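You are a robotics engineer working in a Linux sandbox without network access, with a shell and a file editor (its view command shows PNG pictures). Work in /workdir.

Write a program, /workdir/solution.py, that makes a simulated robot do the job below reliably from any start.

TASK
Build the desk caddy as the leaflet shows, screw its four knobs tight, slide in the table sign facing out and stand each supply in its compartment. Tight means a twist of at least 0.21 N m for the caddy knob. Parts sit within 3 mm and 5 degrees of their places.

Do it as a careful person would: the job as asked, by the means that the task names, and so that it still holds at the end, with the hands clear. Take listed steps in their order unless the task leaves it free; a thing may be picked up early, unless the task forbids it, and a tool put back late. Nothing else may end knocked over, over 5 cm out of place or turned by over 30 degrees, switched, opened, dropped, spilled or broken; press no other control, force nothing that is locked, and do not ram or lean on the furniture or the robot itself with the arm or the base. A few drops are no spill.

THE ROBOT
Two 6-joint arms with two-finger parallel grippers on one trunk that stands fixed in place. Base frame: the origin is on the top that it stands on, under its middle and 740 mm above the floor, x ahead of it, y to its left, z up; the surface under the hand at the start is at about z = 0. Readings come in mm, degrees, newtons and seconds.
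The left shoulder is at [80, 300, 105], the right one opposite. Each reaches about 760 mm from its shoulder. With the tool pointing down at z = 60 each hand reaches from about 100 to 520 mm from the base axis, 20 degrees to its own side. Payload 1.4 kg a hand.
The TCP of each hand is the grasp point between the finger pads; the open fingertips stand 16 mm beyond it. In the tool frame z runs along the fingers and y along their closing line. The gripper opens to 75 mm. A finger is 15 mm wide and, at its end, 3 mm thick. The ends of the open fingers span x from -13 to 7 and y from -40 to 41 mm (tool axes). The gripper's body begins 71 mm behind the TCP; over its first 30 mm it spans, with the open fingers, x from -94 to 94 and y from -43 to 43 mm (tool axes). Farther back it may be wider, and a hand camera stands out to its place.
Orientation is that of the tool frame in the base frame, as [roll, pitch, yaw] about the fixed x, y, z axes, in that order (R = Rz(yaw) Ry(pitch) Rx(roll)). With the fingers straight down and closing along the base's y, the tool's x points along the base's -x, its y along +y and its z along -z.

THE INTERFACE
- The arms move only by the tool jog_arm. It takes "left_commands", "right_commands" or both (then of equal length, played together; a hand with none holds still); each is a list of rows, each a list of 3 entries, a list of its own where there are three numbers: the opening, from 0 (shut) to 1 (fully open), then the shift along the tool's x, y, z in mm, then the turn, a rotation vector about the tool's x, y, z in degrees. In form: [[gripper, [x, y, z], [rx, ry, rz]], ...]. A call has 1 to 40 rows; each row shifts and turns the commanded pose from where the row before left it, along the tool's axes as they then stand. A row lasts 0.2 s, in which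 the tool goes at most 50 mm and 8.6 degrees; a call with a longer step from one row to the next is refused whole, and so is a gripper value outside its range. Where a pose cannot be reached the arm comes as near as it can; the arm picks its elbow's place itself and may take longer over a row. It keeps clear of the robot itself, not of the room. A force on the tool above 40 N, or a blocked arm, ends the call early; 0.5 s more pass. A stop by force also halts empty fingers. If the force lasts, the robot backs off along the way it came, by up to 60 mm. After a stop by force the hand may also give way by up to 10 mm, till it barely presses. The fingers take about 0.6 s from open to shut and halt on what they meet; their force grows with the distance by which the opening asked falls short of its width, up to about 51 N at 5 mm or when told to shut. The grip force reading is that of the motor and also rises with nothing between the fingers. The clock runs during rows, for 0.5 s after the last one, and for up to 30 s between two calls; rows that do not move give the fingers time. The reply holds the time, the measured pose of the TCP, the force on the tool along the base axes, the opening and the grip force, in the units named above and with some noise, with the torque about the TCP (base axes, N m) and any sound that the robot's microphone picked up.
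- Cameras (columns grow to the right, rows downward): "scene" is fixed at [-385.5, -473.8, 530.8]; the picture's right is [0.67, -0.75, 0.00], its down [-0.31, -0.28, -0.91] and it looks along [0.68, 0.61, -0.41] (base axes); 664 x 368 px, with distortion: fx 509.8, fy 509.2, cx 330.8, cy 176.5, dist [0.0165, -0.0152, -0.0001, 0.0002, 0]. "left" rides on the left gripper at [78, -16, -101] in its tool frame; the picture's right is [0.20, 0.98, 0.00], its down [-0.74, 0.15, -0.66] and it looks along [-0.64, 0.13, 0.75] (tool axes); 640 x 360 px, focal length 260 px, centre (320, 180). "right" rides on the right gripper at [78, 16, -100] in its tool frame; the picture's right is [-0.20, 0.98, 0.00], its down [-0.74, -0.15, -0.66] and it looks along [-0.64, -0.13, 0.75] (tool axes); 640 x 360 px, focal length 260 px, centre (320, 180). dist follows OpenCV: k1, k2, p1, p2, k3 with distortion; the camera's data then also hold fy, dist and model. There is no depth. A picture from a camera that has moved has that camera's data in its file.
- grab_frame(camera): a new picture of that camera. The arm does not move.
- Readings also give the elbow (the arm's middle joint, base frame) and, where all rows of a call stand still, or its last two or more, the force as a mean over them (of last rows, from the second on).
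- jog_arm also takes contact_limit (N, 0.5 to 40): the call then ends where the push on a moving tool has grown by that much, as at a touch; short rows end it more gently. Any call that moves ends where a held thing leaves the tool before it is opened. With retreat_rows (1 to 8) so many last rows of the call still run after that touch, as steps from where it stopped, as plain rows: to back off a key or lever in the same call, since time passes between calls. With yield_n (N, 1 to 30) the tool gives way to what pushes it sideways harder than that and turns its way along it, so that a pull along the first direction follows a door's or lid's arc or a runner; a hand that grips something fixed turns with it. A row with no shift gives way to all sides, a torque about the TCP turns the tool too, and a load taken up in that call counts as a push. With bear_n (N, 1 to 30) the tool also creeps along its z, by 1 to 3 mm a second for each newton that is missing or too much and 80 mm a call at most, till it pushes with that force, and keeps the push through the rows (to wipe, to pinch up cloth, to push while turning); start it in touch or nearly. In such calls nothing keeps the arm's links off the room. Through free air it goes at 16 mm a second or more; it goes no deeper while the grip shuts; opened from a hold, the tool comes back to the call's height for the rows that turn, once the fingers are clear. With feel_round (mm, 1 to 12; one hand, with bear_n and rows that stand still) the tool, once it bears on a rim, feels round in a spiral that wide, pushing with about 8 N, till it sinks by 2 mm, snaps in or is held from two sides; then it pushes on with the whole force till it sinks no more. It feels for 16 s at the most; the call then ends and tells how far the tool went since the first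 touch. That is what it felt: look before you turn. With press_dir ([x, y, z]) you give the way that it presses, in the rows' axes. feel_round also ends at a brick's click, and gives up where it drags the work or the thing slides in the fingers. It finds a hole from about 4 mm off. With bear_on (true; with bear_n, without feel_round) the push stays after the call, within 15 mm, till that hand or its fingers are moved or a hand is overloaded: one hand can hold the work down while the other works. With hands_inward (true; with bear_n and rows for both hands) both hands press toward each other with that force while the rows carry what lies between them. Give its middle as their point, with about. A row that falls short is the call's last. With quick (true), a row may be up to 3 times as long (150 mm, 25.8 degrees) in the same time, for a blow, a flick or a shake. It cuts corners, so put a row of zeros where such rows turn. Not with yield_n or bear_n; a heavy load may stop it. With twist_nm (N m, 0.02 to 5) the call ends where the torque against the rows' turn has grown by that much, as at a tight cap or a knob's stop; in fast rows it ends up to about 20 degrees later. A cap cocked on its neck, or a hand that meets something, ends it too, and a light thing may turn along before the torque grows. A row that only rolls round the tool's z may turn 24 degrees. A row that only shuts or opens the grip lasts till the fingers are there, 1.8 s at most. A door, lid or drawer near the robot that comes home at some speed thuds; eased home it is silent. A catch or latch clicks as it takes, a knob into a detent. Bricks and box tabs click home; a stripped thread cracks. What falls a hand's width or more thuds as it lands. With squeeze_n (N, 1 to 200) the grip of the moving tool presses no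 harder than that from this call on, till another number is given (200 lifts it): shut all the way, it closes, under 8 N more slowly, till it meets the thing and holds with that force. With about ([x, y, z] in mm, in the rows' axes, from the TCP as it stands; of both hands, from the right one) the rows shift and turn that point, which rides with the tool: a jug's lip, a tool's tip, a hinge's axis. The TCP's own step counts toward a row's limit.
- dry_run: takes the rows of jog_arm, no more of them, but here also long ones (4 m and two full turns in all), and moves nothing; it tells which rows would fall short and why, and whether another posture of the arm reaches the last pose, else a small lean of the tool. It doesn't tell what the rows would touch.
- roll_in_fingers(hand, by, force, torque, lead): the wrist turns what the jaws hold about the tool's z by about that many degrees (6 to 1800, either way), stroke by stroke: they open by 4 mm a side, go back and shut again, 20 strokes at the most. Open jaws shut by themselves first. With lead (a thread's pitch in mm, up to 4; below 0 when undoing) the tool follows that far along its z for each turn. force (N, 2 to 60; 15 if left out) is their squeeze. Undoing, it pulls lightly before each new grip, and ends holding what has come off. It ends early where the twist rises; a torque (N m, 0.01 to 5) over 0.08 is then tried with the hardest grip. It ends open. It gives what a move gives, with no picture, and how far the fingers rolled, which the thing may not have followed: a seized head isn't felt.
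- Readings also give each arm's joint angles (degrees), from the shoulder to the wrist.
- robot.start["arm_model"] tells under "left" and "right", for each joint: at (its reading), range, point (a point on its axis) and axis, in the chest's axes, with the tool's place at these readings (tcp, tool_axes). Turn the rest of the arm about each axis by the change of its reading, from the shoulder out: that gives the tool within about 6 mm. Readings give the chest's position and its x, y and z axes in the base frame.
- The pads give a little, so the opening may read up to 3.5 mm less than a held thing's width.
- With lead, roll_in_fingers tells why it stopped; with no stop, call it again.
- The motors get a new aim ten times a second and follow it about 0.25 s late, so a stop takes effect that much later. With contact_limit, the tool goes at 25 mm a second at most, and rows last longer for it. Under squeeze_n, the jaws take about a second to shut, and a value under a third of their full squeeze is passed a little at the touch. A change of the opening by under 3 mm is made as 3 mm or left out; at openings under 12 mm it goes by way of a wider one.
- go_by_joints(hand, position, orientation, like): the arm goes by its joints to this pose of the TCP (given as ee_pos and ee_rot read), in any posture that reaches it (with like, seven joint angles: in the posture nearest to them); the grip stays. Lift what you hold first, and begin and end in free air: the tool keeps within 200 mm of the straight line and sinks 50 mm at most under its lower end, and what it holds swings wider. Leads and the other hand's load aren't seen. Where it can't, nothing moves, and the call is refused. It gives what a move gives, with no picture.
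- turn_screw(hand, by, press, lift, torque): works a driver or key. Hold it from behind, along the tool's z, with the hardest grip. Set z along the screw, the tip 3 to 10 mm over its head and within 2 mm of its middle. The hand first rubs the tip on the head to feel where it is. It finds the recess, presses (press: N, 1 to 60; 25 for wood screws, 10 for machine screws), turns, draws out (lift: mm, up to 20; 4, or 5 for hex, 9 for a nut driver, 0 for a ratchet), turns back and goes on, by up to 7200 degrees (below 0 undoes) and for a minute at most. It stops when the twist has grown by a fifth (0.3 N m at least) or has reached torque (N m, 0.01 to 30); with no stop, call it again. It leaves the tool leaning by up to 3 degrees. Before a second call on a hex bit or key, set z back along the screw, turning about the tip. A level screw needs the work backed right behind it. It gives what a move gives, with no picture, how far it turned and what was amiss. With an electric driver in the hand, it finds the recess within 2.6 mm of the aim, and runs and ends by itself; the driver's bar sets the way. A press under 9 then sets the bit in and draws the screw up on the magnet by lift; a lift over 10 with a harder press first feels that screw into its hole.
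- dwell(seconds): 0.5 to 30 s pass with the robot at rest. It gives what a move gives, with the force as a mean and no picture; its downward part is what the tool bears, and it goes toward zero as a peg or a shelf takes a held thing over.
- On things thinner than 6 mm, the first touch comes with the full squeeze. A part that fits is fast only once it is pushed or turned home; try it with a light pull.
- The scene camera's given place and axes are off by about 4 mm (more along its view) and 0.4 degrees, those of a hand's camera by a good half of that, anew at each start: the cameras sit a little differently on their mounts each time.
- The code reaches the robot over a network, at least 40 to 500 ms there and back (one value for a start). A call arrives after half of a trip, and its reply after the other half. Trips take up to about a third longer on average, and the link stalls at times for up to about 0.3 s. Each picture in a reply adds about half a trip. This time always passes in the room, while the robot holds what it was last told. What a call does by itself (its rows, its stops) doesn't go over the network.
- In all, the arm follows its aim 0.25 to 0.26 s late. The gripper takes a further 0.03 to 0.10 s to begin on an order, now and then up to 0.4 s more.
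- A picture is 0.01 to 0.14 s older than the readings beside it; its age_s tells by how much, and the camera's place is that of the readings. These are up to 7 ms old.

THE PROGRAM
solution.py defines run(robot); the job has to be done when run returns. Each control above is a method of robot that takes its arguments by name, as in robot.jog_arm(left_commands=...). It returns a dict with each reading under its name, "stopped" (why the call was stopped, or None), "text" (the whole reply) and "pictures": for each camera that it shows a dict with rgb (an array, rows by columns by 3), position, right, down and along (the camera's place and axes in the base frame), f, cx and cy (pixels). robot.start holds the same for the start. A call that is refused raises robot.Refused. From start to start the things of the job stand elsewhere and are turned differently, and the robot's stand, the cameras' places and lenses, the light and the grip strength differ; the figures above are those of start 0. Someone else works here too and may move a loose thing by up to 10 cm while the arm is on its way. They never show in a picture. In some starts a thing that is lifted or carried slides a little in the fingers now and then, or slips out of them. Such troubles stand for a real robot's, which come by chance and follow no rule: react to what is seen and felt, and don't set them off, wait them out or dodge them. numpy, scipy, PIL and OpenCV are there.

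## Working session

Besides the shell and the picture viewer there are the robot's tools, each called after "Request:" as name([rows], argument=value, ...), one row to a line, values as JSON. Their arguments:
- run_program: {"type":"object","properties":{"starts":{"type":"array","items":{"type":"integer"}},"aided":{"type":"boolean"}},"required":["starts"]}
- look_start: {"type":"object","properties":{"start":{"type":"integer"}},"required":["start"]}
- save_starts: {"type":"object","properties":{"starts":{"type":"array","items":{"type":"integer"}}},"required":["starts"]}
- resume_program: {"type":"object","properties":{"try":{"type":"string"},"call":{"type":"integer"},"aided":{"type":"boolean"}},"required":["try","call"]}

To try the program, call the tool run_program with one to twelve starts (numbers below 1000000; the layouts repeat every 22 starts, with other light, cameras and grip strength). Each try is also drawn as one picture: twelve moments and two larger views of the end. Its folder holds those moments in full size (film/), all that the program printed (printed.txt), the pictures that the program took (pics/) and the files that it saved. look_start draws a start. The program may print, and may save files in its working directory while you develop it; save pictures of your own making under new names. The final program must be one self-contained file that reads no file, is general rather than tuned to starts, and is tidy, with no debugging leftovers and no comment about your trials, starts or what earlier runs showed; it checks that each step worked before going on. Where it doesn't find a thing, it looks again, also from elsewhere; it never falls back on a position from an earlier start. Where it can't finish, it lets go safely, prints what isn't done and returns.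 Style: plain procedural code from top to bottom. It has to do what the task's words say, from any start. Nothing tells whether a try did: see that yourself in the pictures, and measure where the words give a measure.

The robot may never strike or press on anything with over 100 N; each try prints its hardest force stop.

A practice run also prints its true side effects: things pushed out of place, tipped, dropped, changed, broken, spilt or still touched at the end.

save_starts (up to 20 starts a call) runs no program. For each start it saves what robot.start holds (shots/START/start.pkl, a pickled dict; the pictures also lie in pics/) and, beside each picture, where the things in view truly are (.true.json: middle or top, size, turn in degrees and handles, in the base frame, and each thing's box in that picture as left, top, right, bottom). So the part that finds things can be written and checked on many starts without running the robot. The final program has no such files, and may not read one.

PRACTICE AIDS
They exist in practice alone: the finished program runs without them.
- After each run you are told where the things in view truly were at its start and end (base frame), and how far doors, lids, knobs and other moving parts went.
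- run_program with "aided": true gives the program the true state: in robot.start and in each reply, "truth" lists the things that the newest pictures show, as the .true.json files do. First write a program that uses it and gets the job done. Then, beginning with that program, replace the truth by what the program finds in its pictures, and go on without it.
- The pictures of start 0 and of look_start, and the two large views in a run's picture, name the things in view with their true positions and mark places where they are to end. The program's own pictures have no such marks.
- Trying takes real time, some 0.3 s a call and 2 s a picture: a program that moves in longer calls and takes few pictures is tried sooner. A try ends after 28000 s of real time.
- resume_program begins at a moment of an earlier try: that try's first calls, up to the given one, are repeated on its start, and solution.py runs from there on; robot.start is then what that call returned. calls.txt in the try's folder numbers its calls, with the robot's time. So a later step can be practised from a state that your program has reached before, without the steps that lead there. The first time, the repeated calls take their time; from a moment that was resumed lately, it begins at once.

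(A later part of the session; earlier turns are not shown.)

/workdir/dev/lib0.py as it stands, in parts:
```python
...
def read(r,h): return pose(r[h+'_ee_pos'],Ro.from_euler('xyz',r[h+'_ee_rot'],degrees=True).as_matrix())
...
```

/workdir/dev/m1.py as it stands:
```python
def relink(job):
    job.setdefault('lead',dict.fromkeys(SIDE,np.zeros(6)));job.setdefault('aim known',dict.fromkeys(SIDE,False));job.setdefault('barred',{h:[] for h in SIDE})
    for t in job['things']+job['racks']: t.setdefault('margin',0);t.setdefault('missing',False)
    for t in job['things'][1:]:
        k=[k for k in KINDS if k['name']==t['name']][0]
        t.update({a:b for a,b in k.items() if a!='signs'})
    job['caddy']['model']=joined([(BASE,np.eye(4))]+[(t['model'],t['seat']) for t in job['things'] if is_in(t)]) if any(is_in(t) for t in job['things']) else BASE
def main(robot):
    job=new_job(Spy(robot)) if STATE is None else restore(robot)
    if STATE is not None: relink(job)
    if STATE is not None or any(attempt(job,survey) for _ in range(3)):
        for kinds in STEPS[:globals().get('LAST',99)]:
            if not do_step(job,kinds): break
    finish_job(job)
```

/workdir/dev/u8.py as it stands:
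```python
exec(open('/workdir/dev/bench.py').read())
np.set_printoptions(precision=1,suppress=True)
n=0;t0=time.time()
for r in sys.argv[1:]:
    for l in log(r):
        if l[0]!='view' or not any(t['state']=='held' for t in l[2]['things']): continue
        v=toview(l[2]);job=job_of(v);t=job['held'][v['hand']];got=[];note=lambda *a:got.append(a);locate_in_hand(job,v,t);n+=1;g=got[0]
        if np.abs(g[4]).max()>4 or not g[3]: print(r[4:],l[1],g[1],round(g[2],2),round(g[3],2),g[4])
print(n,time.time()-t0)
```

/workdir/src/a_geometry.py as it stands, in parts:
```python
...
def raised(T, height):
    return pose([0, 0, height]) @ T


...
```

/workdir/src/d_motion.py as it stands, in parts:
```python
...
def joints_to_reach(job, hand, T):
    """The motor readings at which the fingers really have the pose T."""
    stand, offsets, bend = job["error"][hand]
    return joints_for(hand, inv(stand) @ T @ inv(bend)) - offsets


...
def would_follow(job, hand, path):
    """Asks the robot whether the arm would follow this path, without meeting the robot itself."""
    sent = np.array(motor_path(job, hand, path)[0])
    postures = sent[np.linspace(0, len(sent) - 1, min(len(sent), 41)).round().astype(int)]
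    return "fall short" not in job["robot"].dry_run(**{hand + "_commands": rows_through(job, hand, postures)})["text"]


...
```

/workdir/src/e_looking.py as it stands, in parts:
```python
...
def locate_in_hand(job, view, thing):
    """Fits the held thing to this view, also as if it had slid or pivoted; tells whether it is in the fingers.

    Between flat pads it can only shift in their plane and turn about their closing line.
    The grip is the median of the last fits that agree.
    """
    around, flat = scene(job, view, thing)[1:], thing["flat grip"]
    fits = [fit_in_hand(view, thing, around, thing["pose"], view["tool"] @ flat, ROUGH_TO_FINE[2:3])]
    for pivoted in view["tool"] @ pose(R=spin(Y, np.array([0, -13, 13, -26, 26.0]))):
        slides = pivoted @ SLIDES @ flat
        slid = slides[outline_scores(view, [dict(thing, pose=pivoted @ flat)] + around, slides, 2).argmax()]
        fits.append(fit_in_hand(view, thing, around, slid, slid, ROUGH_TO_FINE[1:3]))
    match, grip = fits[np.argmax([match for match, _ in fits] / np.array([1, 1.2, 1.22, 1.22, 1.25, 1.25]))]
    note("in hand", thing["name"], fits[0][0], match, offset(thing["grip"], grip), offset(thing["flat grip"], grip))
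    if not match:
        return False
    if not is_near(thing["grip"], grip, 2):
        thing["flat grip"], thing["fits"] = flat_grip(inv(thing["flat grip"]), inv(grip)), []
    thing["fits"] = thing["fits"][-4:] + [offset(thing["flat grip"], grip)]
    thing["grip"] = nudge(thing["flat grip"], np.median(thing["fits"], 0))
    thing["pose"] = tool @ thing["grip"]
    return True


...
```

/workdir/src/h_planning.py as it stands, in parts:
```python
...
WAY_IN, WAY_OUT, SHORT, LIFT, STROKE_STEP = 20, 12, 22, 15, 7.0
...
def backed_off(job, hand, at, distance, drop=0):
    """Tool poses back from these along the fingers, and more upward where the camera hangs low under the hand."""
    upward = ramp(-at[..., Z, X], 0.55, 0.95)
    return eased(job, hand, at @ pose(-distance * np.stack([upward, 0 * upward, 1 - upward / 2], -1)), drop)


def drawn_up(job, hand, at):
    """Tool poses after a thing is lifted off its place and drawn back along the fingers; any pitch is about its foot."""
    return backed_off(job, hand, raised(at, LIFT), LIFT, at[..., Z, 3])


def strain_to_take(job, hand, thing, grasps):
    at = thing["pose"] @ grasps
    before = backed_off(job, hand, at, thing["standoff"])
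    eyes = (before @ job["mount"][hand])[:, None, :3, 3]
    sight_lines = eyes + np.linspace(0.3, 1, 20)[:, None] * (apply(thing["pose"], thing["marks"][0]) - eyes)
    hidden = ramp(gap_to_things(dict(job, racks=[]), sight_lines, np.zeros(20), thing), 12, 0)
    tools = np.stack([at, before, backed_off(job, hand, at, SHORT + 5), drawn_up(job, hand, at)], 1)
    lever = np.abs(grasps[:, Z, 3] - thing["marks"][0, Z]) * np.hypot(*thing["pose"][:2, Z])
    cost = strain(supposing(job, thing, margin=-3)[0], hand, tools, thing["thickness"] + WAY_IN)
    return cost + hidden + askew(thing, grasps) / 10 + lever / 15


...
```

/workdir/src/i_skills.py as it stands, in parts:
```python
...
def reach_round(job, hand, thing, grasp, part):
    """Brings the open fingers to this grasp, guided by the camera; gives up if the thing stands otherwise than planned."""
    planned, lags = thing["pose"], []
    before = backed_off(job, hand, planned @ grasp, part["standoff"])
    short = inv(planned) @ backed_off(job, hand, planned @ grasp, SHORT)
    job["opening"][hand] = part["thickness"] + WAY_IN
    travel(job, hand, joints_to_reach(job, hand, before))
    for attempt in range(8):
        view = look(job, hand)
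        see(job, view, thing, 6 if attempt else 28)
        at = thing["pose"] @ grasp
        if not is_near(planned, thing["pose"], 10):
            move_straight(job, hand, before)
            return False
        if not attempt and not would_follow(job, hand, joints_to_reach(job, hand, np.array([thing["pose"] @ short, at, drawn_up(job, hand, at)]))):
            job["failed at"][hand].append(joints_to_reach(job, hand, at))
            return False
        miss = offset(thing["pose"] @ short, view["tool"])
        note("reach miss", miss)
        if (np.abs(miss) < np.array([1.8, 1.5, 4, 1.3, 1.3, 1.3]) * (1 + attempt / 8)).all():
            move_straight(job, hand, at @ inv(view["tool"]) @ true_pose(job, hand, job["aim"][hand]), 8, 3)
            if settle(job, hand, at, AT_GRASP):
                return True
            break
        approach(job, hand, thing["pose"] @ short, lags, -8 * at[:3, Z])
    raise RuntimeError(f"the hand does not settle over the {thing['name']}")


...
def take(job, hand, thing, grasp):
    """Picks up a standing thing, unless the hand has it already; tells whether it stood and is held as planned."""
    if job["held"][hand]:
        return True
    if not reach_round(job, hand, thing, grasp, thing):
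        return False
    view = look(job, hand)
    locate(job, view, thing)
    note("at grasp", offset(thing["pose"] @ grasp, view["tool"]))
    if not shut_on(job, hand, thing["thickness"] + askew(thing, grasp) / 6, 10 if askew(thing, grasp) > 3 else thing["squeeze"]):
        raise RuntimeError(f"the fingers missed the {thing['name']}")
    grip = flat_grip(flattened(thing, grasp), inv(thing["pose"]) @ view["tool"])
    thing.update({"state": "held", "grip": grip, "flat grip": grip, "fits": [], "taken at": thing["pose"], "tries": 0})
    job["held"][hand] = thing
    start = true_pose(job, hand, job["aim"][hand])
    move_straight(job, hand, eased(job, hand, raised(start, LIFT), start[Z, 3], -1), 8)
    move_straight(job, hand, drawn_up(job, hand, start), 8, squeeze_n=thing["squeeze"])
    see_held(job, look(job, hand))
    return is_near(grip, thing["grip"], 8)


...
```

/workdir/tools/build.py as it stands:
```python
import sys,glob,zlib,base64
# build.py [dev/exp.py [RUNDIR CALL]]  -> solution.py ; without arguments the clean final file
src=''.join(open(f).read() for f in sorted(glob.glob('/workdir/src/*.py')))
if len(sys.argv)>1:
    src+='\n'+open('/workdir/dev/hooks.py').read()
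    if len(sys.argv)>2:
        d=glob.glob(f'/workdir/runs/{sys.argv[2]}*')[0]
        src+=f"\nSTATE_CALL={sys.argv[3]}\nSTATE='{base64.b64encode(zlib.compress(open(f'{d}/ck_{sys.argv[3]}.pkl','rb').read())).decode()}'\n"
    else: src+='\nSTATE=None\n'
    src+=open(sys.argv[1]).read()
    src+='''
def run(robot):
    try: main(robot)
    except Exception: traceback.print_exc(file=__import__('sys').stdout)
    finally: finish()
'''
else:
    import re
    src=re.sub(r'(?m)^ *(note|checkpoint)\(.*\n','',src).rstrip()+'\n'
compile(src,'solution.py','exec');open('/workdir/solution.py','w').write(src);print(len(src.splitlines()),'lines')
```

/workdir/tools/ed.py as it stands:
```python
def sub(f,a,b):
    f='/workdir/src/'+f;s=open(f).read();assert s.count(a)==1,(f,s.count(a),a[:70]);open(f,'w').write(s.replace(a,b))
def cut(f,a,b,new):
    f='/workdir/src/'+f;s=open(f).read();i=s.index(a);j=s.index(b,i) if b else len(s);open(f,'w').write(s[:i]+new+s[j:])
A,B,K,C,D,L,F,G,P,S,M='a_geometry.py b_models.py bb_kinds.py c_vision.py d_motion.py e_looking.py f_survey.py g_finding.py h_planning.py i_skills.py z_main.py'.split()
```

```bash
cd /workdir && sed -i 's/    thing\["pose"\] = tool @ thing\["grip"\]/    thing["pose"] = view["tool"] @ thing["grip"]/' src/e_looking.py; (python3 dev/u8.py 040_start267 040_start271 040_start272 040_start281 > /tmp/a.txt &  python3 dev/u8.py 040_start282 040_start283 040_start284 040_start269 > /tmp/b.txt; wait); cat /tmp/a.txt /tmp/b.txt | sed -E 's/  +/ /g'
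```

```text
298 101.22557234764099
start282 1200 knob 0.47 0.67 [-0.5 1. -0. 6.3 4. 0. ]
start282 1204 knob 0.53 0.74 [-1. 0.8 2.7 7.9 9. -0.1]
start283 395 post 0.52 0.9 [ 0.3 2.7 -13.4 3.6 -0.6 -0.2]
start284 393 blue wall 0.0 0.0 [-0.6 0.1 -1.2 0.6 -0.6 0.7]
start284 396 blue wall 0.0 0.0 [-1.5 -0. -0.8 0.8 0.9 0.4]
start284 398 blue wall 0.0 0.0 [-1.9 0.1 -0.4 0.8 1.5 0. ]
start284 405 blue wall 0.0 0.0 [-1. -0.1 -1.4 0.8 -0.1 1.2]
start284 1309 table sign 0.33 0.53 [ 19.1 -0.8 4.7 -0.4 -22. -1.4]
start284 1312 table sign 0.33 0.5 [ 19.6 0.5 2.1 0.4 -22.2 1.2]
start284 1324 table sign 0.39 0.56 [ 20.1 -0.5 5.3 -0.1 -22.4 -1.6]
start284 1326 table sign 0.4 0.53 [ 20.6 -0.6 5.8 -0.1 -22.7 -1.5]
start284 1336 table sign 0.4 0.54 [ 21.2 -0.5 3.9 -0.3 -24.6 -1.4]
start284 1338 table sign 0.4 0.53 [ 22.1 -0.7 4.4 -0.4 -25.4 -1.5]
start284 1343 table sign 0.37 0.56 [ 20.9 0.5 7.1 1.1 -23.8 -1.3]
start284 1353 table sign 0.42 0.54 [ 22.7 0.1 5.7 0.5 -26.4 -1.3]
start284 1357 table sign 0.42 0.57 [ 22.7 -0.6 6.7 -0. -26.6 -1.4]
start284 1362 table sign 0.41 0.53 [ 23.4 -0. 3.6 1.2 -21.9 -0.5]
start284 1364 table sign 0.39 0.52 [ 25.2 0.1 7.6 0.3 -26.3 0.1]
start284 1366 table sign 0.38 0.6 [ 25.6 -0.3 7.8 0.2 -27.1 -0.5]
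start284 1376 table sign 0.37 0.53 [ 26.7 -0.7 6.1 -0.5 -28. -0.6]
start284 1378 table sign 0.33 0.59 [ 25.5 -0.9 9.2 -0.4 -27.7 -0.8]
start284 1383 table sign 0.44 0.59 [ 26.7 0.4 9.2 1.1 -27.7 -0.5]
start284 1385 table sign 0.43 0.58 [ 26.6 0.2 10.2 0.9 -28.6 -0.5]
start284 1387 table sign 0.42 0.58 [ 27.1 0.2 10.2 0.8 -28.6 -0.1]
start284 1401 table sign 0.4 0.63 [ 28.4 -0.9 7.8 -0.8 -28.9 -0.3]
start284 1403 table sign 0.41 0.69 [ 28.4 -1. 7.5 -0.9 -28.6 -0.5]
start284 1405 table sign 0.41 0.68 [ 29.1 -1.3 5.3 -1.3 -28.9 -1.1]
start284 1414 table sign 0.0 0.0 [ 2.7 0.2 -0.3 1.1 1.2 -1.9]
start284 1417 table sign 0.0 0.0 [ 1.4 1. 0.1 1.3 0.1 -0.6]
start284 1424 table sign 0.0 0.0 [ 3. -0.8 0.5 0.2 0.9 -1.6]
start284 1427 table sign 0.0 0.0 [143.2 247.1 119.4 -47. -44.9 81.1]
start284 1430 table sign 0.0 0.0 [122.8 248. 150.8 -48. -45.7 80.8]
start284 1432 table sign 0.0 0.0 [123.2 251.4 153.3 -47.8 -45.3 81.1]
start284 1439 table sign 0.0 0.0 [157.2 212. 149.8 -47.9 -45.8 80. ]
start284 1442 table sign 0.0 0.0 [ 2.5 0.1 -0.3 0.6 1. -1.8]
start284 1445 table sign 0.0 0.0 [ 2. 1.2 0.4 1. 1.1 -0.3]
start284 1447 table sign 0.0 0.0 [ 1.2 0.6 0.4 0.8 0. -0.8]
start284 1454 table sign 0.0 0.0 [ 3.9 -0.7 0.2 -0.2 0.8 -2. ]
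start284 1459 table sign 0.29 0.51 [ 28. -1.4 4.7 -1. -26. -1.5]
start284 1462 table sign 0.27 0.51 [ 29. -1.4 5.2 -1. -28.3 -1.4]
start284 1464 table sign 0.29 0.49 [ 28.1 -1. 4.7 -0.7 -27.7 -1.3]
start284 1466 table sign 0.23 0.48 [ 28.9 -0.7 4.9 -0.5 -28.9 -0.7]
start284 1471 table sign 0.33 0.48 [ 28.7 0.2 5.3 0.4 -29. -0.1]
start284 1473 table sign 0.3 0.49 [ 28.9 0.3 5.4 0.4 -30.3 0.2]
start284 1483 table sign 0.27 0.49 [ 28.7 0.2 8.9 0.6 -30.3 -0.1]
start284 1485 table sign 0.28 0.55 [ 26.7 0.3 8. 0.2 -30.7 0.8]
start284 1487 table sign 0.3 0.52 [ 27. 0.2 6.9 0. -30.8 0.7]
start284 1492 table sign 0.28 0.5 [ 27.4 -0. 6.9 -0.2 -31.3 0.6]
start284 1494 table sign 0.26 0.48 [ 27.4 -0.1 7.1 -0.2 -31.6 0.4]
start284 1496 table sign 0.22 0.5 [ 27.2 -0.1 7. -0.2 -30.5 0.4]
start284 1498 table sign 0.26 0.52 [ 31.7 -0.2 12.4 -0.1 -33.6 0.8]
start284 1508 table sign 0.37 0.55 [ 31.7 0.5 11.5 0.5 -34.5 1. ]
start284 1510 table sign 0.34 0.57 [ 30.9 0. 14.7 0.4 -34.2 1. ]
start284 1512 table sign 0.37 0.58 [ 31.8 0.2 11.5 0.2 -34.4 0.9]
start284 1522 table sign 0.25 0.41 [ 33.6 -0.2 6.7 0.9 -30.3 1.7]
start284 1524 table sign 0.27 0.46 [-27.4 0.1 7. 0.3 20.3 0.5]
start284 1526 table sign 0.23 0.48 [ 35.5 -0.5 10.5 -0.4 -31.7 0.7]
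start284 1528 table sign 0.23 0.47 [ 33.1 0.2 9.3 0.2 -32.1 0.8]
start284 1538 table sign 0.31 0.56 [ 32.8 0.2 13.8 -0.2 -33.5 0.5]
start284 1540 table sign 0.33 0.54 [ 31.6 -0.3 14.2 -0.5 -33.3 0.4]
start284 1542 table sign 0.29 0.56 [ 31.3 -0.4 14.3 -0.2 -33.4 0.5]
start284 1544 table sign 0.29 0.58 [ 31.7 -0.1 9. 0.4 -30.2 0.3]
start284 1549 table sign 0.33 0.56 [ 31.9 0.6 10. 1.4 -30.4 0.5]
start284 1551 table sign 0.37 0.57 [ 32. 0.4 10. 1.2 -30.6 0.2]
start284 1563 table sign 0.42 0.63 [ 32.5 -0.2 9.8 0.5 -30.4 0.1]
start284 1566 table sign 0.3 0.61 [ 32.5 -0.5 10.3 0. -29.9 0.2]
start284 1568 table sign 0.33 0.56 [ 32.7 -0.6 10.2 -0.1 -30. 0.3]
start284 1570 table sign 0.31 0.59 [ 32.6 -0.6 10.6 -0.1 -30. 0.4]
start284 1575 table sign 0.33 0.58 [ 33.4 -0.2 7. -0. -30.4 0.2]
start284 1585 table sign 0.25 0.59 [ 32.4 -0.1 11.5 0.6 -31.2 0.3]
start284 1587 table sign 0.29 0.6 [ 32.4 -0.2 11.4 0.5 -30.4 0.2]
start284 1589 table sign 0.33 0.57 [ 31.8 -0.3 11.1 0.3 -30.3 0.1]
start284 1594 table sign 0.35 0.53 [ 33.1 0.1 5.3 0.9 -28.1 0.5]
start284 1604 table sign 0.34 0.61 [ 31.9 -0.2 10.5 0.2 -30.2 0.2]
start284 1606 table sign 0.3 0.6 [ 31.8 -0.4 10.7 0.1 -30.2 0.1]
start284 1608 table sign 0.23 0.59 [ 31. -0.4 8.1 0.1 -27.5 0.2]
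start284 1613 table sign 0.3 0.55 [ 31.9 -0.1 6.6 -0.4 -28.5 0.1]
start284 1701 crayon tube 0.5 0.61 [ 3.4 0.9 -17.3 0.5 -2.7 0. ]
336 116.71705961227417
```

```bash
cd /workdir && (timeout 500 python3 dev/t11.py 5,17,19 0 > /tmp/a.txt 2>&1 & timeout 500 python3 dev/t11.py 18,20 0,1,2,3,4,5 > /tmp/b.txt 2>&1; wait); cat /tmp/a.txt /tmp/b.txt | cut -c1-700
```

```text
5 29s Lpos15:1.0 Lpos15:1.5 Lpos15:2.6 FAIL(no hand can get on with the post [145. 286.])
17 20s Lpos15:0.9 Rpos30:1.2 SLIDE(l [ 0.  0. 15.]) Lpos30:3.4 SLIDE(l [ -7. -70. -90.]) Lpos30:4.5
19 8s Lpos0:1.2 Lpos15:1.2 Lpos0:1.5 FAIL(no hand can get on with the post [133. 357.])
18 51s Lpos15:1.1 Lpos15:1.6 SLIDE(l [  0.   0. -60.]) Lpos30:1.7 SLIDE(l [ 0. -0. 45.]) RELAY(l post [225. 902.] t50 to [ 73. 606.]) Lpos15:1.5 Lgre10:0.6 Lyel10:1.2 Lblu0:2.3 SLIDE(l [ 14.  48. -90.]) Lred10:1.7 Llow0:2.1 Lupp10:1.2 Lkno0:0.5 Lkno0:0.6 Lkno0:0.7 RELAY(l knob [354. 739.] t20 to [266. 472.]) Lkno0:0.8 SLIDE(l [31. 17. 30.]) Ltab28:7.9
20 86s Lpos15:1.0 Rpos15:1.4 Rpos15:1.9 Rpos15:1.9 Rgre10:0.6 Rblu10:0.8 Ryel0:2.2 SLIDE(r [  5.  35. -75.]) Rred10:1.0 Rlow0:1.9 Rupp10:1.2 Rkno0:0.5 Rkno0:0.7 Rkno0:0.8 Lkno0:2.2 SLIDE(r [  0.   0. -30.]) SLIDE(r [35.  4. 75.]) SLIDE(r [-13.  33.  15.]) Rtab28:7.6
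```

```bash
cd /workdir && cat > /tmp/e3.py <<'EOF'
exec(open('/workdir/tools/ed.py').read())
cut(P,'def drawn_up','def strain_to_take','''def drawn_up(job, hand, at, thing):
    """Tool poses after a thing is lifted off its place and drawn back; one from a rack is only pitched about its foot."""
    return backed_off(job, hand, raised(at, LIFT), LIFT, at[..., Z, 3] * thing["rack"])


''')
sub(P,'drawn_up(job, hand, at)], 1)','drawn_up(job, hand, at, thing)], 1)')
sub(S,'''        if not attempt and not would_follow(job, hand, joints_to_reach(job, hand, np.array([thing["pose"] @ short, at, drawn_up(job, hand, at)]))):
            job["failed at"][hand].append(joints_to_reach(job, hand, at))
''','''        way = joints_to_reach(job, hand, np.array([thing["pose"] @ short, at, drawn_up(job, hand, at, thing)]))
        if not attempt and not would_follow(job, hand, way):
            job["failed at"][hand].append(way[1])
''')
sub(S,'drawn_up(job, hand, start), 8','drawn_up(job, hand, start, thing), 8')
EOF
python3 /tmp/e3.py; (timeout 500 python3 dev/t11.py 5,17,19 0 > /tmp/a.txt 2>&1 & timeout 500 python3 dev/t11.py 1,7 0,4 > /tmp/b.txt 2>&1; wait); cat /tmp/a.txt /tmp/b.txt | cut -c1-700; cat dev/hooks.py | head -50
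```

```text
5 20s Lpos15:1.0 Lpos15:1.5 Lpos15:2.6 SLIDE(l [-34.   7.  60.]) Lpos30:3.6
17 24s Lpos15:0.9 Rpos30:1.2 SLIDE(l [ 0.  0. 15.]) Lpos30:3.4 SLIDE(l [ -7. -70. -90.]) Lpos30:3.3
19 11s Lpos0:1.2 Lpos15:1.2 Lpos0:1.5 RELAY(l post [133. 357.] t30 to [162. 603.]) Lpos0:2.3
1 48s Rpos0:1.2 Rpos0:1.4 Rpos15:2.2 Rpos15:2.2 Rkno0:0.4 Rkno0:0.4 Rkno0:1.7 RELAY(l knob [392. 135.] t0 to [ 109. -122.]) Rkno0:1.1
7 41s Rpos15:1.0 Lpos30:1.6 Rpos15:2.2 Rpos30:2.2 Rkno0:0.4 Rkno0:0.4 Rkno0:0.5 SLIDE(r [-35. -35.   0.]) RELAY(l knob [ 126. -249.] t30 to [154. 154.]) Rkno0:1.4
# ---- dev hooks
import pickle,time,base64,zlib,traceback
np.set_printoptions(precision=2,suppress=True,linewidth=190)
LOG=[];DEV=dict(calls=0,t0=time.time(),t=0,ck=[])
import builtins
NOTES=open('notes.txt','w')
def note(*a):
    builtins.print(f"[{DEV['calls']} {DEV['t']:.0f}s]",*[round(float(x),2) if isinstance(x,(float,np.floating)) else x for x in a],file=NOTES,flush=True)
def print(*a):
    note(*a);builtins.print(f"[{DEV['calls']}]",*a)
def strip(job): return {k:v for k,v in job.items() if k not in('robot','views')}
def checkpoint(job,name):
    j=strip(job);j['reading']={k:v for k,v in j['reading'].items() if k!='pictures'}
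    pickle.dump(j,open(f"ck_{DEV['calls']}.pkl",'wb'));note('CHECKPOINT',name)
class Spy:
    Refused=None
    def __init__(s,robot): s.r=robot;s.start=robot.start;s.Refused=robot.Refused;LOG.append(('start',robot.start))
    def __getattr__(s,n):
        f=getattr(s.r,n)
        def g(**k):
            DEV['calls']+=1;r=f(**k);DEV['t']=r.get('t',DEV['t'])
            if r.get('truth') is not None: DEV['truth']=r['truth']
            if r.get('stopped'): note('STOPPED',n,r['stopped'][:150])
            LOG.append(('call',DEV['calls'],n,k,{a:b for a,b in r.items() if a!='pictures'}))
            return r
        return g
_look=look
def look(job,hand):
    v=_look(job,hand)
    LOG.append(('view',DEV['calls'],dict(png=cv2.imencode('.png',v['rgb'].astype(np.uint8))[1],f=v['focal'],c=v['centre'],hand=hand,tint=job['tint'][hand],free=v['free'],joints=v['joints'],width=job['reading'][hand+'_gripper_width'],tool=v['tool'],camera=v['camera'],
        things=[{k:(x.copy() if isinstance(x,np.ndarray) else x) for k,x in t.items() if k!='model'} for t in job['things']])))
    return v
_drive=drive
def drive(job,hand,path,rest=1,**o):
    a=job['aim'][hand].copy();q0=motor_joints(job,hand);r=_drive(job,hand,path,rest,**o)
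    LOG.append(('drive',DEV['calls'],hand,a,np.array(path),q0,motor_joints(job,hand),o,r));return r
def truth(name): return [(t['centre'],t.get('yaw'),t.get('tilt')) for t in DEV.get('truth',[]) if name in t['name']]
def finish():
    pickle.dump(LOG,open('log.pkl','wb'));note('real time',time.time()-DEV['t0'])
def restore(robot):
    job=pickle.loads(zlib.decompress(base64.b64decode(STATE)));job['robot']=Spy(robot);job['views']=[];DEV['calls']=STATE_CALL;return job
```

```bash
cd /workdir && rm -rf src_044 && cp -r src src_044 && python3 tools/build.py dev/m1.py
```

```text
2375 lines
```

Request:
run_program(starts=[313,325,327,326,328,311])

```text
start 313: the program ran to its end; ended at 2172 s after 1403 calls; force stops 0; side effects: none; picture: runs/044_start313/film.png
truly, at the start (base frame, mm): caddy base middle [262.0, 4.0, 40.0], turned -78.0 degrees; corner post middle [252.0, 331.0, 33.0], turned -177.0 degrees; corner post middle [448.0, 265.0, 33.0], turned -175.0 degrees; corner post middle [145.0, 286.0, 33.0], turned 81.0 degrees; corner post middle [155.0, 411.0, 33.0], turned 61.0 degrees; red caddy wall middle [203.0, 205.0, 36.0], turned -90.0 degrees; yellow caddy wall middle [294.0, 205.0, 36.0], turned -90.0 degrees; green caddy wall middle [338.0, 205.0, 36.0], turned -90.0 degrees; blue caddy wall middle [250.0, 205.0, 36.0], turned -90.0 degrees; lower divider middle [255.0, -155.0, 35.0], turned -90.0 degrees; upper divider middle [295.0, -155.0, 35.0], turned -90.0 degrees; table sign middle [190.0, -155.0, 30.0], turned -90.0 degrees; crayon tube middle [255.0, -287.0, 51.0], turned 101.0 degrees; glue stick middle [364.0, -273.0, 55.0], turned -36.0 degrees; glue bottle middle [356.0, -170.0, 65.0], turned 73.0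 degrees; pencil tube middle [122.0, -174.0, 56.0], turned -145.0 degrees
truly, at the end (base frame, mm): caddy base middle [346.0, 13.0, 40.0], turned -6.0 degrees; corner post middle [287.0, -36.0, 40.0], turned -6.0 degrees; corner post middle [297.0, 72.0, 40.0], turned -95.0 degrees; corner post middle [405.0, 61.0, 40.0], turned 174.0 degrees; corner post middle [394.0, -47.0, 40.0], turned 84.0 degrees; red caddy wall middle [340.0, -42.0, 41.0], turned -6.0 degrees; yellow caddy wall middle [398.0, 7.0, 41.0], turned 84.0 degrees; green caddy wall middle [350.0, 65.0, 41.0], turned 175.0 degrees; blue caddy wall middle [294.0, 17.0, 41.0], turned -96.0 degrees; lower divider middle [346.0, 13.0, 40.0], turned -5.0 degrees; upper divider middle [346.0, 13.0, 40.0], turned -96.0 degrees; table sign middle [340.0, -46.0, 63.0], turned -6.0 degrees; crayon tube middle [317.0, -13.0, 61.0], turned 126.0 degrees; glue stick middle [367.0, -15.0, 65.0], turned 49.0 degrees; glue bottle middle [375.0, 34.0, 75.0], turned -157.0 degrees; pencil tube middle [322.0, 42.0, 66.0], turned -148.0 degrees
[289] Trouble: the hand does not settle over the post
[1403] The caddy is built and filled.

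start 325: the program ran to its end; ended at 2447 s after 1310 calls; force stops 0; side effects: none; picture: runs/044_start325/film.png
truly, at the start (base frame, mm): caddy base middle [357.0, 44.0, 40.0], turned -99.0 degrees; corner post middle [110.0, 55.0, 33.0], turned 89.0 degrees; corner post middle [143.0, 250.0, 33.0], turned 146.0 degrees; corner post middle [83.0, 419.0, 33.0], turned 155.0 degrees; corner post middle [263.0, 339.0, 33.0], turned -37.0 degrees; red caddy wall middle [203.0, 205.0, 36.0], turned -90.0 degrees; yellow caddy wall middle [294.0, 205.0, 36.0], turned -90.0 degrees; green caddy wall middle [338.0, 205.0, 36.0], turned -90.0 degrees; blue caddy wall middle [250.0, 205.0, 36.0], turned -90.0 degrees; lower divider middle [255.0, -155.0, 35.0], turned -90.0 degrees; upper divider middle [295.0, -155.0, 35.0], turned -90.0 degrees; table sign middle [190.0, -155.0, 30.0], turned -90.0 degrees; glue stick middle [212.0, -308.0, 55.0], turned -47.0 degrees; glue bottle middle [350.0, -332.0, 65.0], turned -142.0 degrees; pencil tube middle [396.0, -131.0, 56.0], turned 48.0 degrees; caddy knob middle [236.0, -67.0, 7.0], turned 28.0 degrees
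truly, at the end (base frame, mm): caddy base middle [409.0, -146.0, 40.0], turned 93.0 degrees; corner post middle [352.0, -95.0, 40.0], turned -86.0 degrees; corner post middle [359.0, -203.0, 40.0], turned 4.0 degrees; corner post middle [466.0, -197.0, 40.0], turned 94.0 degrees; red caddy wall middle [464.0, -142.0, 41.0], turned 93.0 degrees; yellow caddy wall middle [406.0, -94.0, 41.0], turned -177.0 degrees; green caddy wall middle [357.0, -149.0, 41.0], turned -86.0 degrees; blue caddy wall middle [412.0, -198.0, 41.0], turned 3.0 degrees; lower divider middle [409.0, -146.0, 40.0], turned 93.0 degrees; upper divider middle [409.0, -146.0, 40.0], turned -177.0 degrees; table sign middle [467.0, -142.0, 63.0], turned 93.0 degrees; glue stick middle [212.0, -308.0, 55.0], turned -47.0 degrees; glue bottle middle [382.0, -124.0, 75.0], turned 137.0 degrees; pencil tube middle [326.0, -248.0, 56.0], turned 32.0 degrees; caddy knob middle [352.0, -95.0, 80.0], turned -127.0 degrees; caddy knob middle [460.0, -89.0, 80.0], turned 45.0 degrees
[1260] Trouble: the hand does not settle over the glue bottle
[1297] Trouble: no hand can get on with the crayon tube
[1298] Trouble: no hand can get on with the crayon tube
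[1299] Trouble: no hand can get on with the crayon tube
[1300] Trouble: no hand can get on with the crayon tube
[1301] Trouble: no hand can get on with the crayon tube
[1302] Trouble: no hand can get on with the crayon tube
[1303] Trouble: no hand can get on with the crayon tube
[1304] Trouble: no hand can get on with the crayon tube
[1305] Trouble: no hand can get on with the crayon tube
[1310] Not done: crayon tube, glue stick, pencil tube

start 327: the program ran to its end; ended at 2635 s after 1646 calls; force stops 0; side effects: none; picture: runs/044_start327/film.png
truly, at the start (base frame, mm): caddy base middle [260.0, 220.0, 40.0], turned -90.0 degrees; corner post middle [365.0, 280.0, 33.0], turned -128.0 degrees; corner post middle [133.0, 357.0, 33.0], turned 116.0 degrees; corner post middle [99.0, 546.0, 33.0], turned -42.0 degrees; red caddy wall middle [203.0, 405.0, 36.0], turned -90.0 degrees; yellow caddy wall middle [294.0, 405.0, 36.0], turned -90.0 degrees; green caddy wall middle [338.0, 405.0, 36.0], turned -90.0 degrees; blue caddy wall middle [250.0, 405.0, 36.0], turned -90.0 degrees; lower divider middle [255.0, 45.0, 35.0], turned -90.0 degrees; upper divider middle [295.0, 45.0, 35.0], turned -90.0 degrees; table sign middle [190.0, 45.0, 30.0], turned -90.0 degrees; crayon tube middle [102.0, 164.0, 51.0], turned 117.0 degrees; glue stick middle [352.0, -57.0, 55.0], turned 43.0 degrees; glue bottle middle [495.0, 10.0, 65.0], turned -22.0 degrees; pencil tube middle [479.0, -106.0, 56.0], turned 19.0 degrees; caddy knob middle [378.0, 557.0, 7.0], turned -175.0 degrees
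truly, at the end (base frame, mm): caddy base middle [276.0, 215.0, 40.0], turned -157.0 degrees; corner post middle [205.0, 243.0, 40.0], turned -67.0 degrees; corner post middle [347.0, 186.0, 40.0], turned 113.0 degrees; corner post middle [304.0, 286.0, 40.0], turned -157.0 degrees; corner post middle [248.0, 144.0, 40.0], turned 23.0 degrees; red caddy wall middle [255.0, 266.0, 41.0], turned -157.0 degrees; yellow caddy wall middle [228.0, 194.0, 41.0], turned -67.0 degrees; green caddy wall middle [296.0, 167.0, 41.0], turned 23.0 degrees; blue caddy wall middle [324.0, 236.0, 41.0], turned 113.0 degrees; lower divider middle [276.0, 215.0, 40.0], turned 23.0 degrees; upper divider middle [276.0, 215.0, 40.0], turned -67.0 degrees; table sign middle [253.0, 269.0, 63.0], turned -157.0 degrees; crayon tube middle [291.0, 250.0, 61.0], turned -40.0 degrees; glue stick middle [236.0, 225.0, 65.0], turned 51.0 degrees; glue bottle middle [263.0, 182.0, 75.0], turned 16.0 degrees; pencil tube middle [308.0, 202.0, 66.0], turned 42.0 degrees
[1646] The caddy is built and filled.

start 326: the program ran to its end; ended at 3777 s after 1971 calls; force stops 0; side effects: none; picture: runs/044_start326/film.png
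truly, at the start (base frame, mm): caddy base middle [172.0, 474.0, 40.0], turned 76.0 degrees; corner post middle [225.0, 902.0, 33.0], turned -171.0 degrees; corner post middle [94.0, 760.0, 33.0], turned -115.0 degrees; corner post middle [269.0, 785.0, 33.0], turned -16.0 degrees; corner post middle [70.0, 673.0, 33.0], turned -13.0 degrees; red caddy wall middle [153.0, 655.0, 36.0], turned -90.0 degrees; yellow caddy wall middle [244.0, 655.0, 36.0], turned -90.0 degrees; green caddy wall middle [288.0, 655.0, 36.0], turned -90.0 degrees; blue caddy wall middle [200.0, 655.0, 36.0], turned -90.0 degrees; lower divider middle [205.0, 295.0, 35.0], turned -90.0 degrees; upper divider middle [245.0, 295.0, 35.0], turned -90.0 degrees; table sign middle [140.0, 295.0, 30.0], turned -90.0 degrees; crayon tube middle [147.0, 199.0, 51.0], turned -133.0 degrees; glue stick middle [-47.0, 228.0, 55.0], turned -86.0 degrees; glue bottle middle [349.0, 240.0, 65.0], turned 155.0 degrees; pencil tube middle [280.0, 98.0, 56.0], turned 19.0 degrees
truly, at the end (base frame, mm): caddy base middle [245.0, 469.0, 40.0], turned -90.0 degrees; corner post middle [192.0, 523.0, 40.0], turned -91.0 degrees; corner post middle [299.0, 415.0, 40.0], turned 89.0 degrees; corner post middle [300.0, 523.0, 40.0], turned 180.0 degrees; red caddy wall middle [190.0, 470.0, 41.0], turned -91.0 degrees; yellow caddy wall middle [245.0, 417.0, 41.0], turned 0.0 degrees; green caddy wall middle [297.0, 469.0, 41.0], turned 90.0 degrees; blue caddy wall middle [245.0, 522.0, 41.0], turned 180.0 degrees; lower divider middle [245.0, 470.0, 40.0], turned 90.0 degrees; upper divider middle [245.0, 469.0, 40.0], turned 180.0 degrees; table sign middle [186.0, 469.0, 63.0], turned -91.0 degrees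; crayon tube middle [221.0, 492.0, 61.0], turned -75.0 degrees; glue stick middle [220.0, 437.0, 65.0], turned -179.0 degrees; glue bottle middle [274.0, 445.0, 75.0], turned -41.0 degrees; pencil tube middle [274.0, 492.0, 66.0], turned 13.0 degrees; caddy knob middle [191.0, 524.0, 80.0], turned 85.0 degrees
[733] Trouble: the knob's thread has not caught
[1760] Trouble: the pencil tube does not sit in the fingers as it should
[1792] Trouble: the pencil tube does not sit in the fingers as it should
[1824] Trouble: the pencil tube does not sit in the fingers as it should
[1843] Trouble: something is in the hand's way
[1862] Trouble: the pencil tube does not sit in the fingers as it should
[1921] Trouble: the pencil tube does not sit in the fingers as it should
[1971] The caddy is built and filled.

start 328: the program ran to its end; ended at 3155 s after 1668 calls; force stops 0; side effects: none; picture: runs/044_start328/film.png
truly, at the start (base frame, mm): caddy base middle [214.0, -140.0, 40.0], turned 9.0 degrees; corner post middle [350.0, 49.0, 33.0], turned -39.0 degrees; corner post middle [106.0, 118.0, 33.0], turned -13.0 degrees; corner post middle [29.0, 157.0, 33.0], turned 148.0 degrees; corner post middle [185.0, 157.0, 33.0], turned 66.0 degrees; red caddy wall middle [153.0, 55.0, 36.0], turned -90.0 degrees; yellow caddy wall middle [244.0, 55.0, 36.0], turned -90.0 degrees; green caddy wall middle [288.0, 55.0, 36.0], turned -90.0 degrees; blue caddy wall middle [200.0, 55.0, 36.0], turned -90.0 degrees; lower divider middle [205.0, -305.0, 35.0], turned -90.0 degrees; upper divider middle [245.0, -305.0, 35.0], turned -90.0 degrees; crayon tube middle [353.0, -131.0, 51.0], turned 144.0 degrees; glue stick middle [3.0, -131.0, 55.0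], turned -137.0 degrees; glue bottle middle [302.0, -397.0, 65.0], turned 7.0 degrees; pencil tube middle [137.0, -394.0, 56.0], turned 116.0 degrees; caddy knob middle [74.0, -122.0, 7.0], turned 108.0 degrees
truly, at the end (base frame, mm): caddy base middle [202.0, -108.0, 40.0], turned 118.0 degrees; corner post middle [179.0, -181.0, 40.0], turned 28.0 degrees; corner post middle [275.0, -131.0, 40.0], turned 118.0 degrees; corner post middle [129.0, -85.0, 40.0], turned -62.0 degrees; corner post middle [225.0, -35.0, 40.0], turned -152.0 degrees; red caddy wall middle [251.0, -83.0, 41.0], turned 117.0 degrees; yellow caddy wall middle [177.0, -62.0, 41.0], turned -153.0 degrees; green caddy wall middle [156.0, -132.0, 41.0], turned -63.0 degrees; blue caddy wall middle [226.0, -154.0, 41.0], turned 27.0 degrees; lower divider middle [202.0, -108.0, 40.0], turned -63.0 degrees; upper divider middle [202.0, -108.0, 40.0], turned -153.0 degrees; table sign middle [254.0, -81.0, 63.0], turned 117.0 degrees; crayon tube middle [235.0, -115.0, 61.0], turned 126.0 degrees; glue stick middle [209.0, -68.0, 65.0], turned -95.0 degrees; glue bottle middle [165.0, -101.0, 75.0], turned 46.0 degrees; pencil tube middle [187.0, -145.0, 66.0], turned 160.0 degrees
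[266] Trouble: there is no free way
[385] Trouble: a pose is out of reach
[402] Trouble: the caddy is not where it was
[1232] Trouble: the hand does not settle over the table sign
[1241] Trouble: the hand does not settle over the table sign
[1250] Trouble: the hand does not settle over the table sign
[1261] Trouble: the hand does not settle over the table sign
[1270] Trouble: the hand does not settle over the table sign
[1307] Trouble: a pose is out of reach
[1331] Trouble: there is no free way
[1418] Trouble: the crayon tube is not where it was
[1521] Trouble: the crayon tube is nowhere to be seen
[1668] The caddy is built and filled.

start 311: the program ran to its end; ended at 3747 s after 2010 calls; force stops 0; side effects: none; picture: runs/044_start311/film.png
truly, at the start (base frame, mm): caddy base middle [230.0, 215.0, 40.0], turned 142.0 degrees; corner post middle [130.0, 450.0, 33.0], turned 148.0 degrees; corner post middle [160.0, 550.0, 33.0], turned -127.0 degrees; corner post middle [396.0, 527.0, 33.0], turned -14.0 degrees; red caddy wall middle [203.0, 405.0, 36.0], turned -90.0 degrees; yellow caddy wall middle [294.0, 405.0, 36.0], turned -90.0 degrees; green caddy wall middle [338.0, 405.0, 36.0], turned -90.0 degrees; blue caddy wall middle [250.0, 405.0, 36.0], turned -90.0 degrees; lower divider middle [255.0, 45.0, 35.0], turned -90.0 degrees; upper divider middle [295.0, 45.0, 35.0], turned -90.0 degrees; table sign middle [190.0, 45.0, 30.0], turned -90.0 degrees; crayon tube middle [80.0, 63.0, 51.0], turned 169.0 degrees; glue stick middle [576.0, -25.0, 55.0], turned 123.0 degrees; glue bottle middle [-1.0, 152.0, 65.0], turned -177.0 degrees; pencil tube middle [391.0, -231.0, 56.0], turned -7.0 degrees; caddy knob middle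 [364.0, 20.0, 7.0], turned -174.0 degrees
truly, at the end (base frame, mm): caddy base middle [294.0, 232.0, 40.0], turned 18.0 degrees; corner post middle [328.0, 300.0, 40.0], turned -162.0 degrees; corner post middle [259.0, 164.0, 40.0], turned 18.0 degrees; corner post middle [226.0, 266.0, 40.0], turned -72.0 degrees; corner post middle [362.0, 197.0, 40.0], turned 108.0 degrees; red caddy wall middle [311.0, 179.0, 41.0], turned 18.0 degrees; green caddy wall middle [277.0, 281.0, 41.0], turned -162.0 degrees; blue caddy wall middle [244.0, 216.0, 41.0], turned -72.0 degrees; lower divider middle [294.0, 232.0, 40.0], turned -161.0 degrees; upper divider middle [294.0, 232.0, 40.0], turned 108.0 degrees; table sign middle [312.0, 176.0, 63.0], turned 18.0 degrees; crayon tube middle [277.0, 200.0, 61.0], turned -157.0 degrees; glue stick middle [326.0, 215.0, 65.0], turned -174.0 degrees; glue bottle middle [307.0, 266.0, 75.0], turned -127.0 degrees; pencil tube middle [260.0, 248.0, 66.0], turned 42.0 degrees; caddy knob middle [259.0, 164.0, 80.0], turned -117.0 degrees
[2010] The caddy is built and filled.
```

```bash
cd /workdir; grep -h "real time" runs/044_*/notes.txt; cat tools/ev.sh; bash tools/ev.sh 044_start325 "choice|Trouble|found" 120 | tail -52
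```

```text
[2010 3747s] real time 6228.33
[1403 2172s] real time 3566.08
[1310 2447s] real time 4721.03
[1971 3777s] real time 6135.52
[1646 2635s] real time 4619.16
[1668 3155s] real time 4840.36
#!/bin/bash
# ev.sh RUNDIR [pattern] : main events
grep -E "${2:-Trouble|choice|STOPPED|seated|width|Traceback|Error}" /workdir/runs/$1/notes.txt | sed -E 's/  +/ /g; s/\[ /[/g; s/ \]/]/g' | cut -c1-${3:-130}
[144 196s] found blue wall 0.62 [248. 205.38 5.] -90.01 [-0.08 -2.63]
[144 196s] found upper divider 0.92 [295.97 -155.36 5.] -89.84 [0.]
[144 196s] found lower divider 0.78 [254.7 -155.3 5.] 90.25 [0.]
[144 196s] found table sign 0.79 [190.5 -155.7 5.] -89.47 [-0.65 -4.92]
[144 196s] found post 0.89 [141.9 251.46 0.] 146.88 [0. -1.63 -3.3 -1.67]
[144 196s] found post 0.86 [108.27 55.35 0.] 89.01 [0. -1.9 -3.65 -1.79]
[144 196s] found post 0.86 [264.36 342.74 0.] -35.56 [0. -1.15 -2.05 -0.9]
[144 196s] found post 0.69 [85.38 409.26 0.] 135.85 [-0.08 -0.52 -0.88 -0.45]
[144 196s] found knob 0.75 [184.01 103.59 0.] 0.0 [0.]
[144 196s] found knob 0.71 [235.8 -67.33 0.] -0.0 [0.]
[144 196s] found knob 0.71 [392.43 -411.2 0.] -0.0 [0.]
[144 196s] found knob 0.69 [165.83 -1.12 0.] 0.0 [0.]
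[144 196s] choice build left post 15.0 [-54. -54.] 0.0
[187 279s] choice build right post 15.0 [54. -54.] 90.0
[222 326s] choice build left post 30.0 [-54. 54.] -90.0
[228 337s] choice build left post 30.0 [-54. 54.] -90.0
[264 384s] choice slide_caddy left post 15.0 [355.12 8.68] -174.58
[279 417s] choice build left post 30.0 [54. 54.] 180.0
[315 484s] choice build left yellow wall 20.0 [54. -0.] 90.0
[348 526s] choice build right red wall 30.0 [0. -54.] 0.0
[385 578s] choice build left green wall 30.0 [0. 54.] 180.0
[423 632s] choice slide_caddy right green wall 20.0 [357.03 13.51] -95.8
[440 676s] choice build right blue wall 30.0 [-54. 0.] -90.0
[478 727s] choice build left lower divider 20.0 [0. 0.] 180.0
[517 780s] choice build left upper divider 20.0 [0. 0.] 90.0
[555 832s] choice build right knob 0.0 [54. -54.] 60.0
[589 882s] choice tighten right knob 33
[666 1032s] choice slide_caddy left blue wall 20.0 [349.09 -1.79] -137.45
[682 1086s] choice build right knob 0.0 [54. 54.] 120.0
[716 1133s] choice tighten right knob 19
[843 1334s] choice tighten right knob 17
[869 1363s] choice slide_caddy right yellow wall 10.0 [400.24 -118.85] 156.66
[884 1412s] choice build right knob 0.0 [-54. 54.] 165.0
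[914 1451s] choice tighten right knob 20
[1057 1688s] choice slide_caddy right blue wall 10.0 [405.77 -138.51] 67.81
[1071 1738s] choice build right knob 0.0 [-54. -54.] 0.0
[1101 1779s] choice tighten right knob 33
[1184 1930s] choice slide_caddy right blue wall 10.0 [407.41 -172.69] 79.76
[1198 1979s] choice build right table sign 15.0 [0. -58.45] 0.0
[1230 2024s] choice slide_caddy right blue wall 10.0 [407.72 -140.01] 94.93
[1243 2070s] choice build right glue bottle 30.0 [25. 25.] -60.0
[1260 2097s] Trouble: the hand does not settle over the glue bottle
[1261 2099s] choice build right glue bottle 30.0 [25. 25.] 180.0
[1297 2160s] Trouble: no hand can get on with the crayon tube
[1298 2192s] Trouble: no hand can get on with the crayon tube
[1299 2223s] Trouble: no hand can get on with the crayon tube
[1300 2254s] Trouble: no hand can get on with the crayon tube
[1301 2285s] Trouble: no hand can get on with the crayon tube
[1302 2316s] Trouble: no hand can get on with the crayon tube
[1303 2347s] Trouble: no hand can get on with the crayon tube
[1304 2378s] Trouble: no hand can get on with the crayon tube
[1305 2409s] Trouble: no hand can get on with the crayon tube
```

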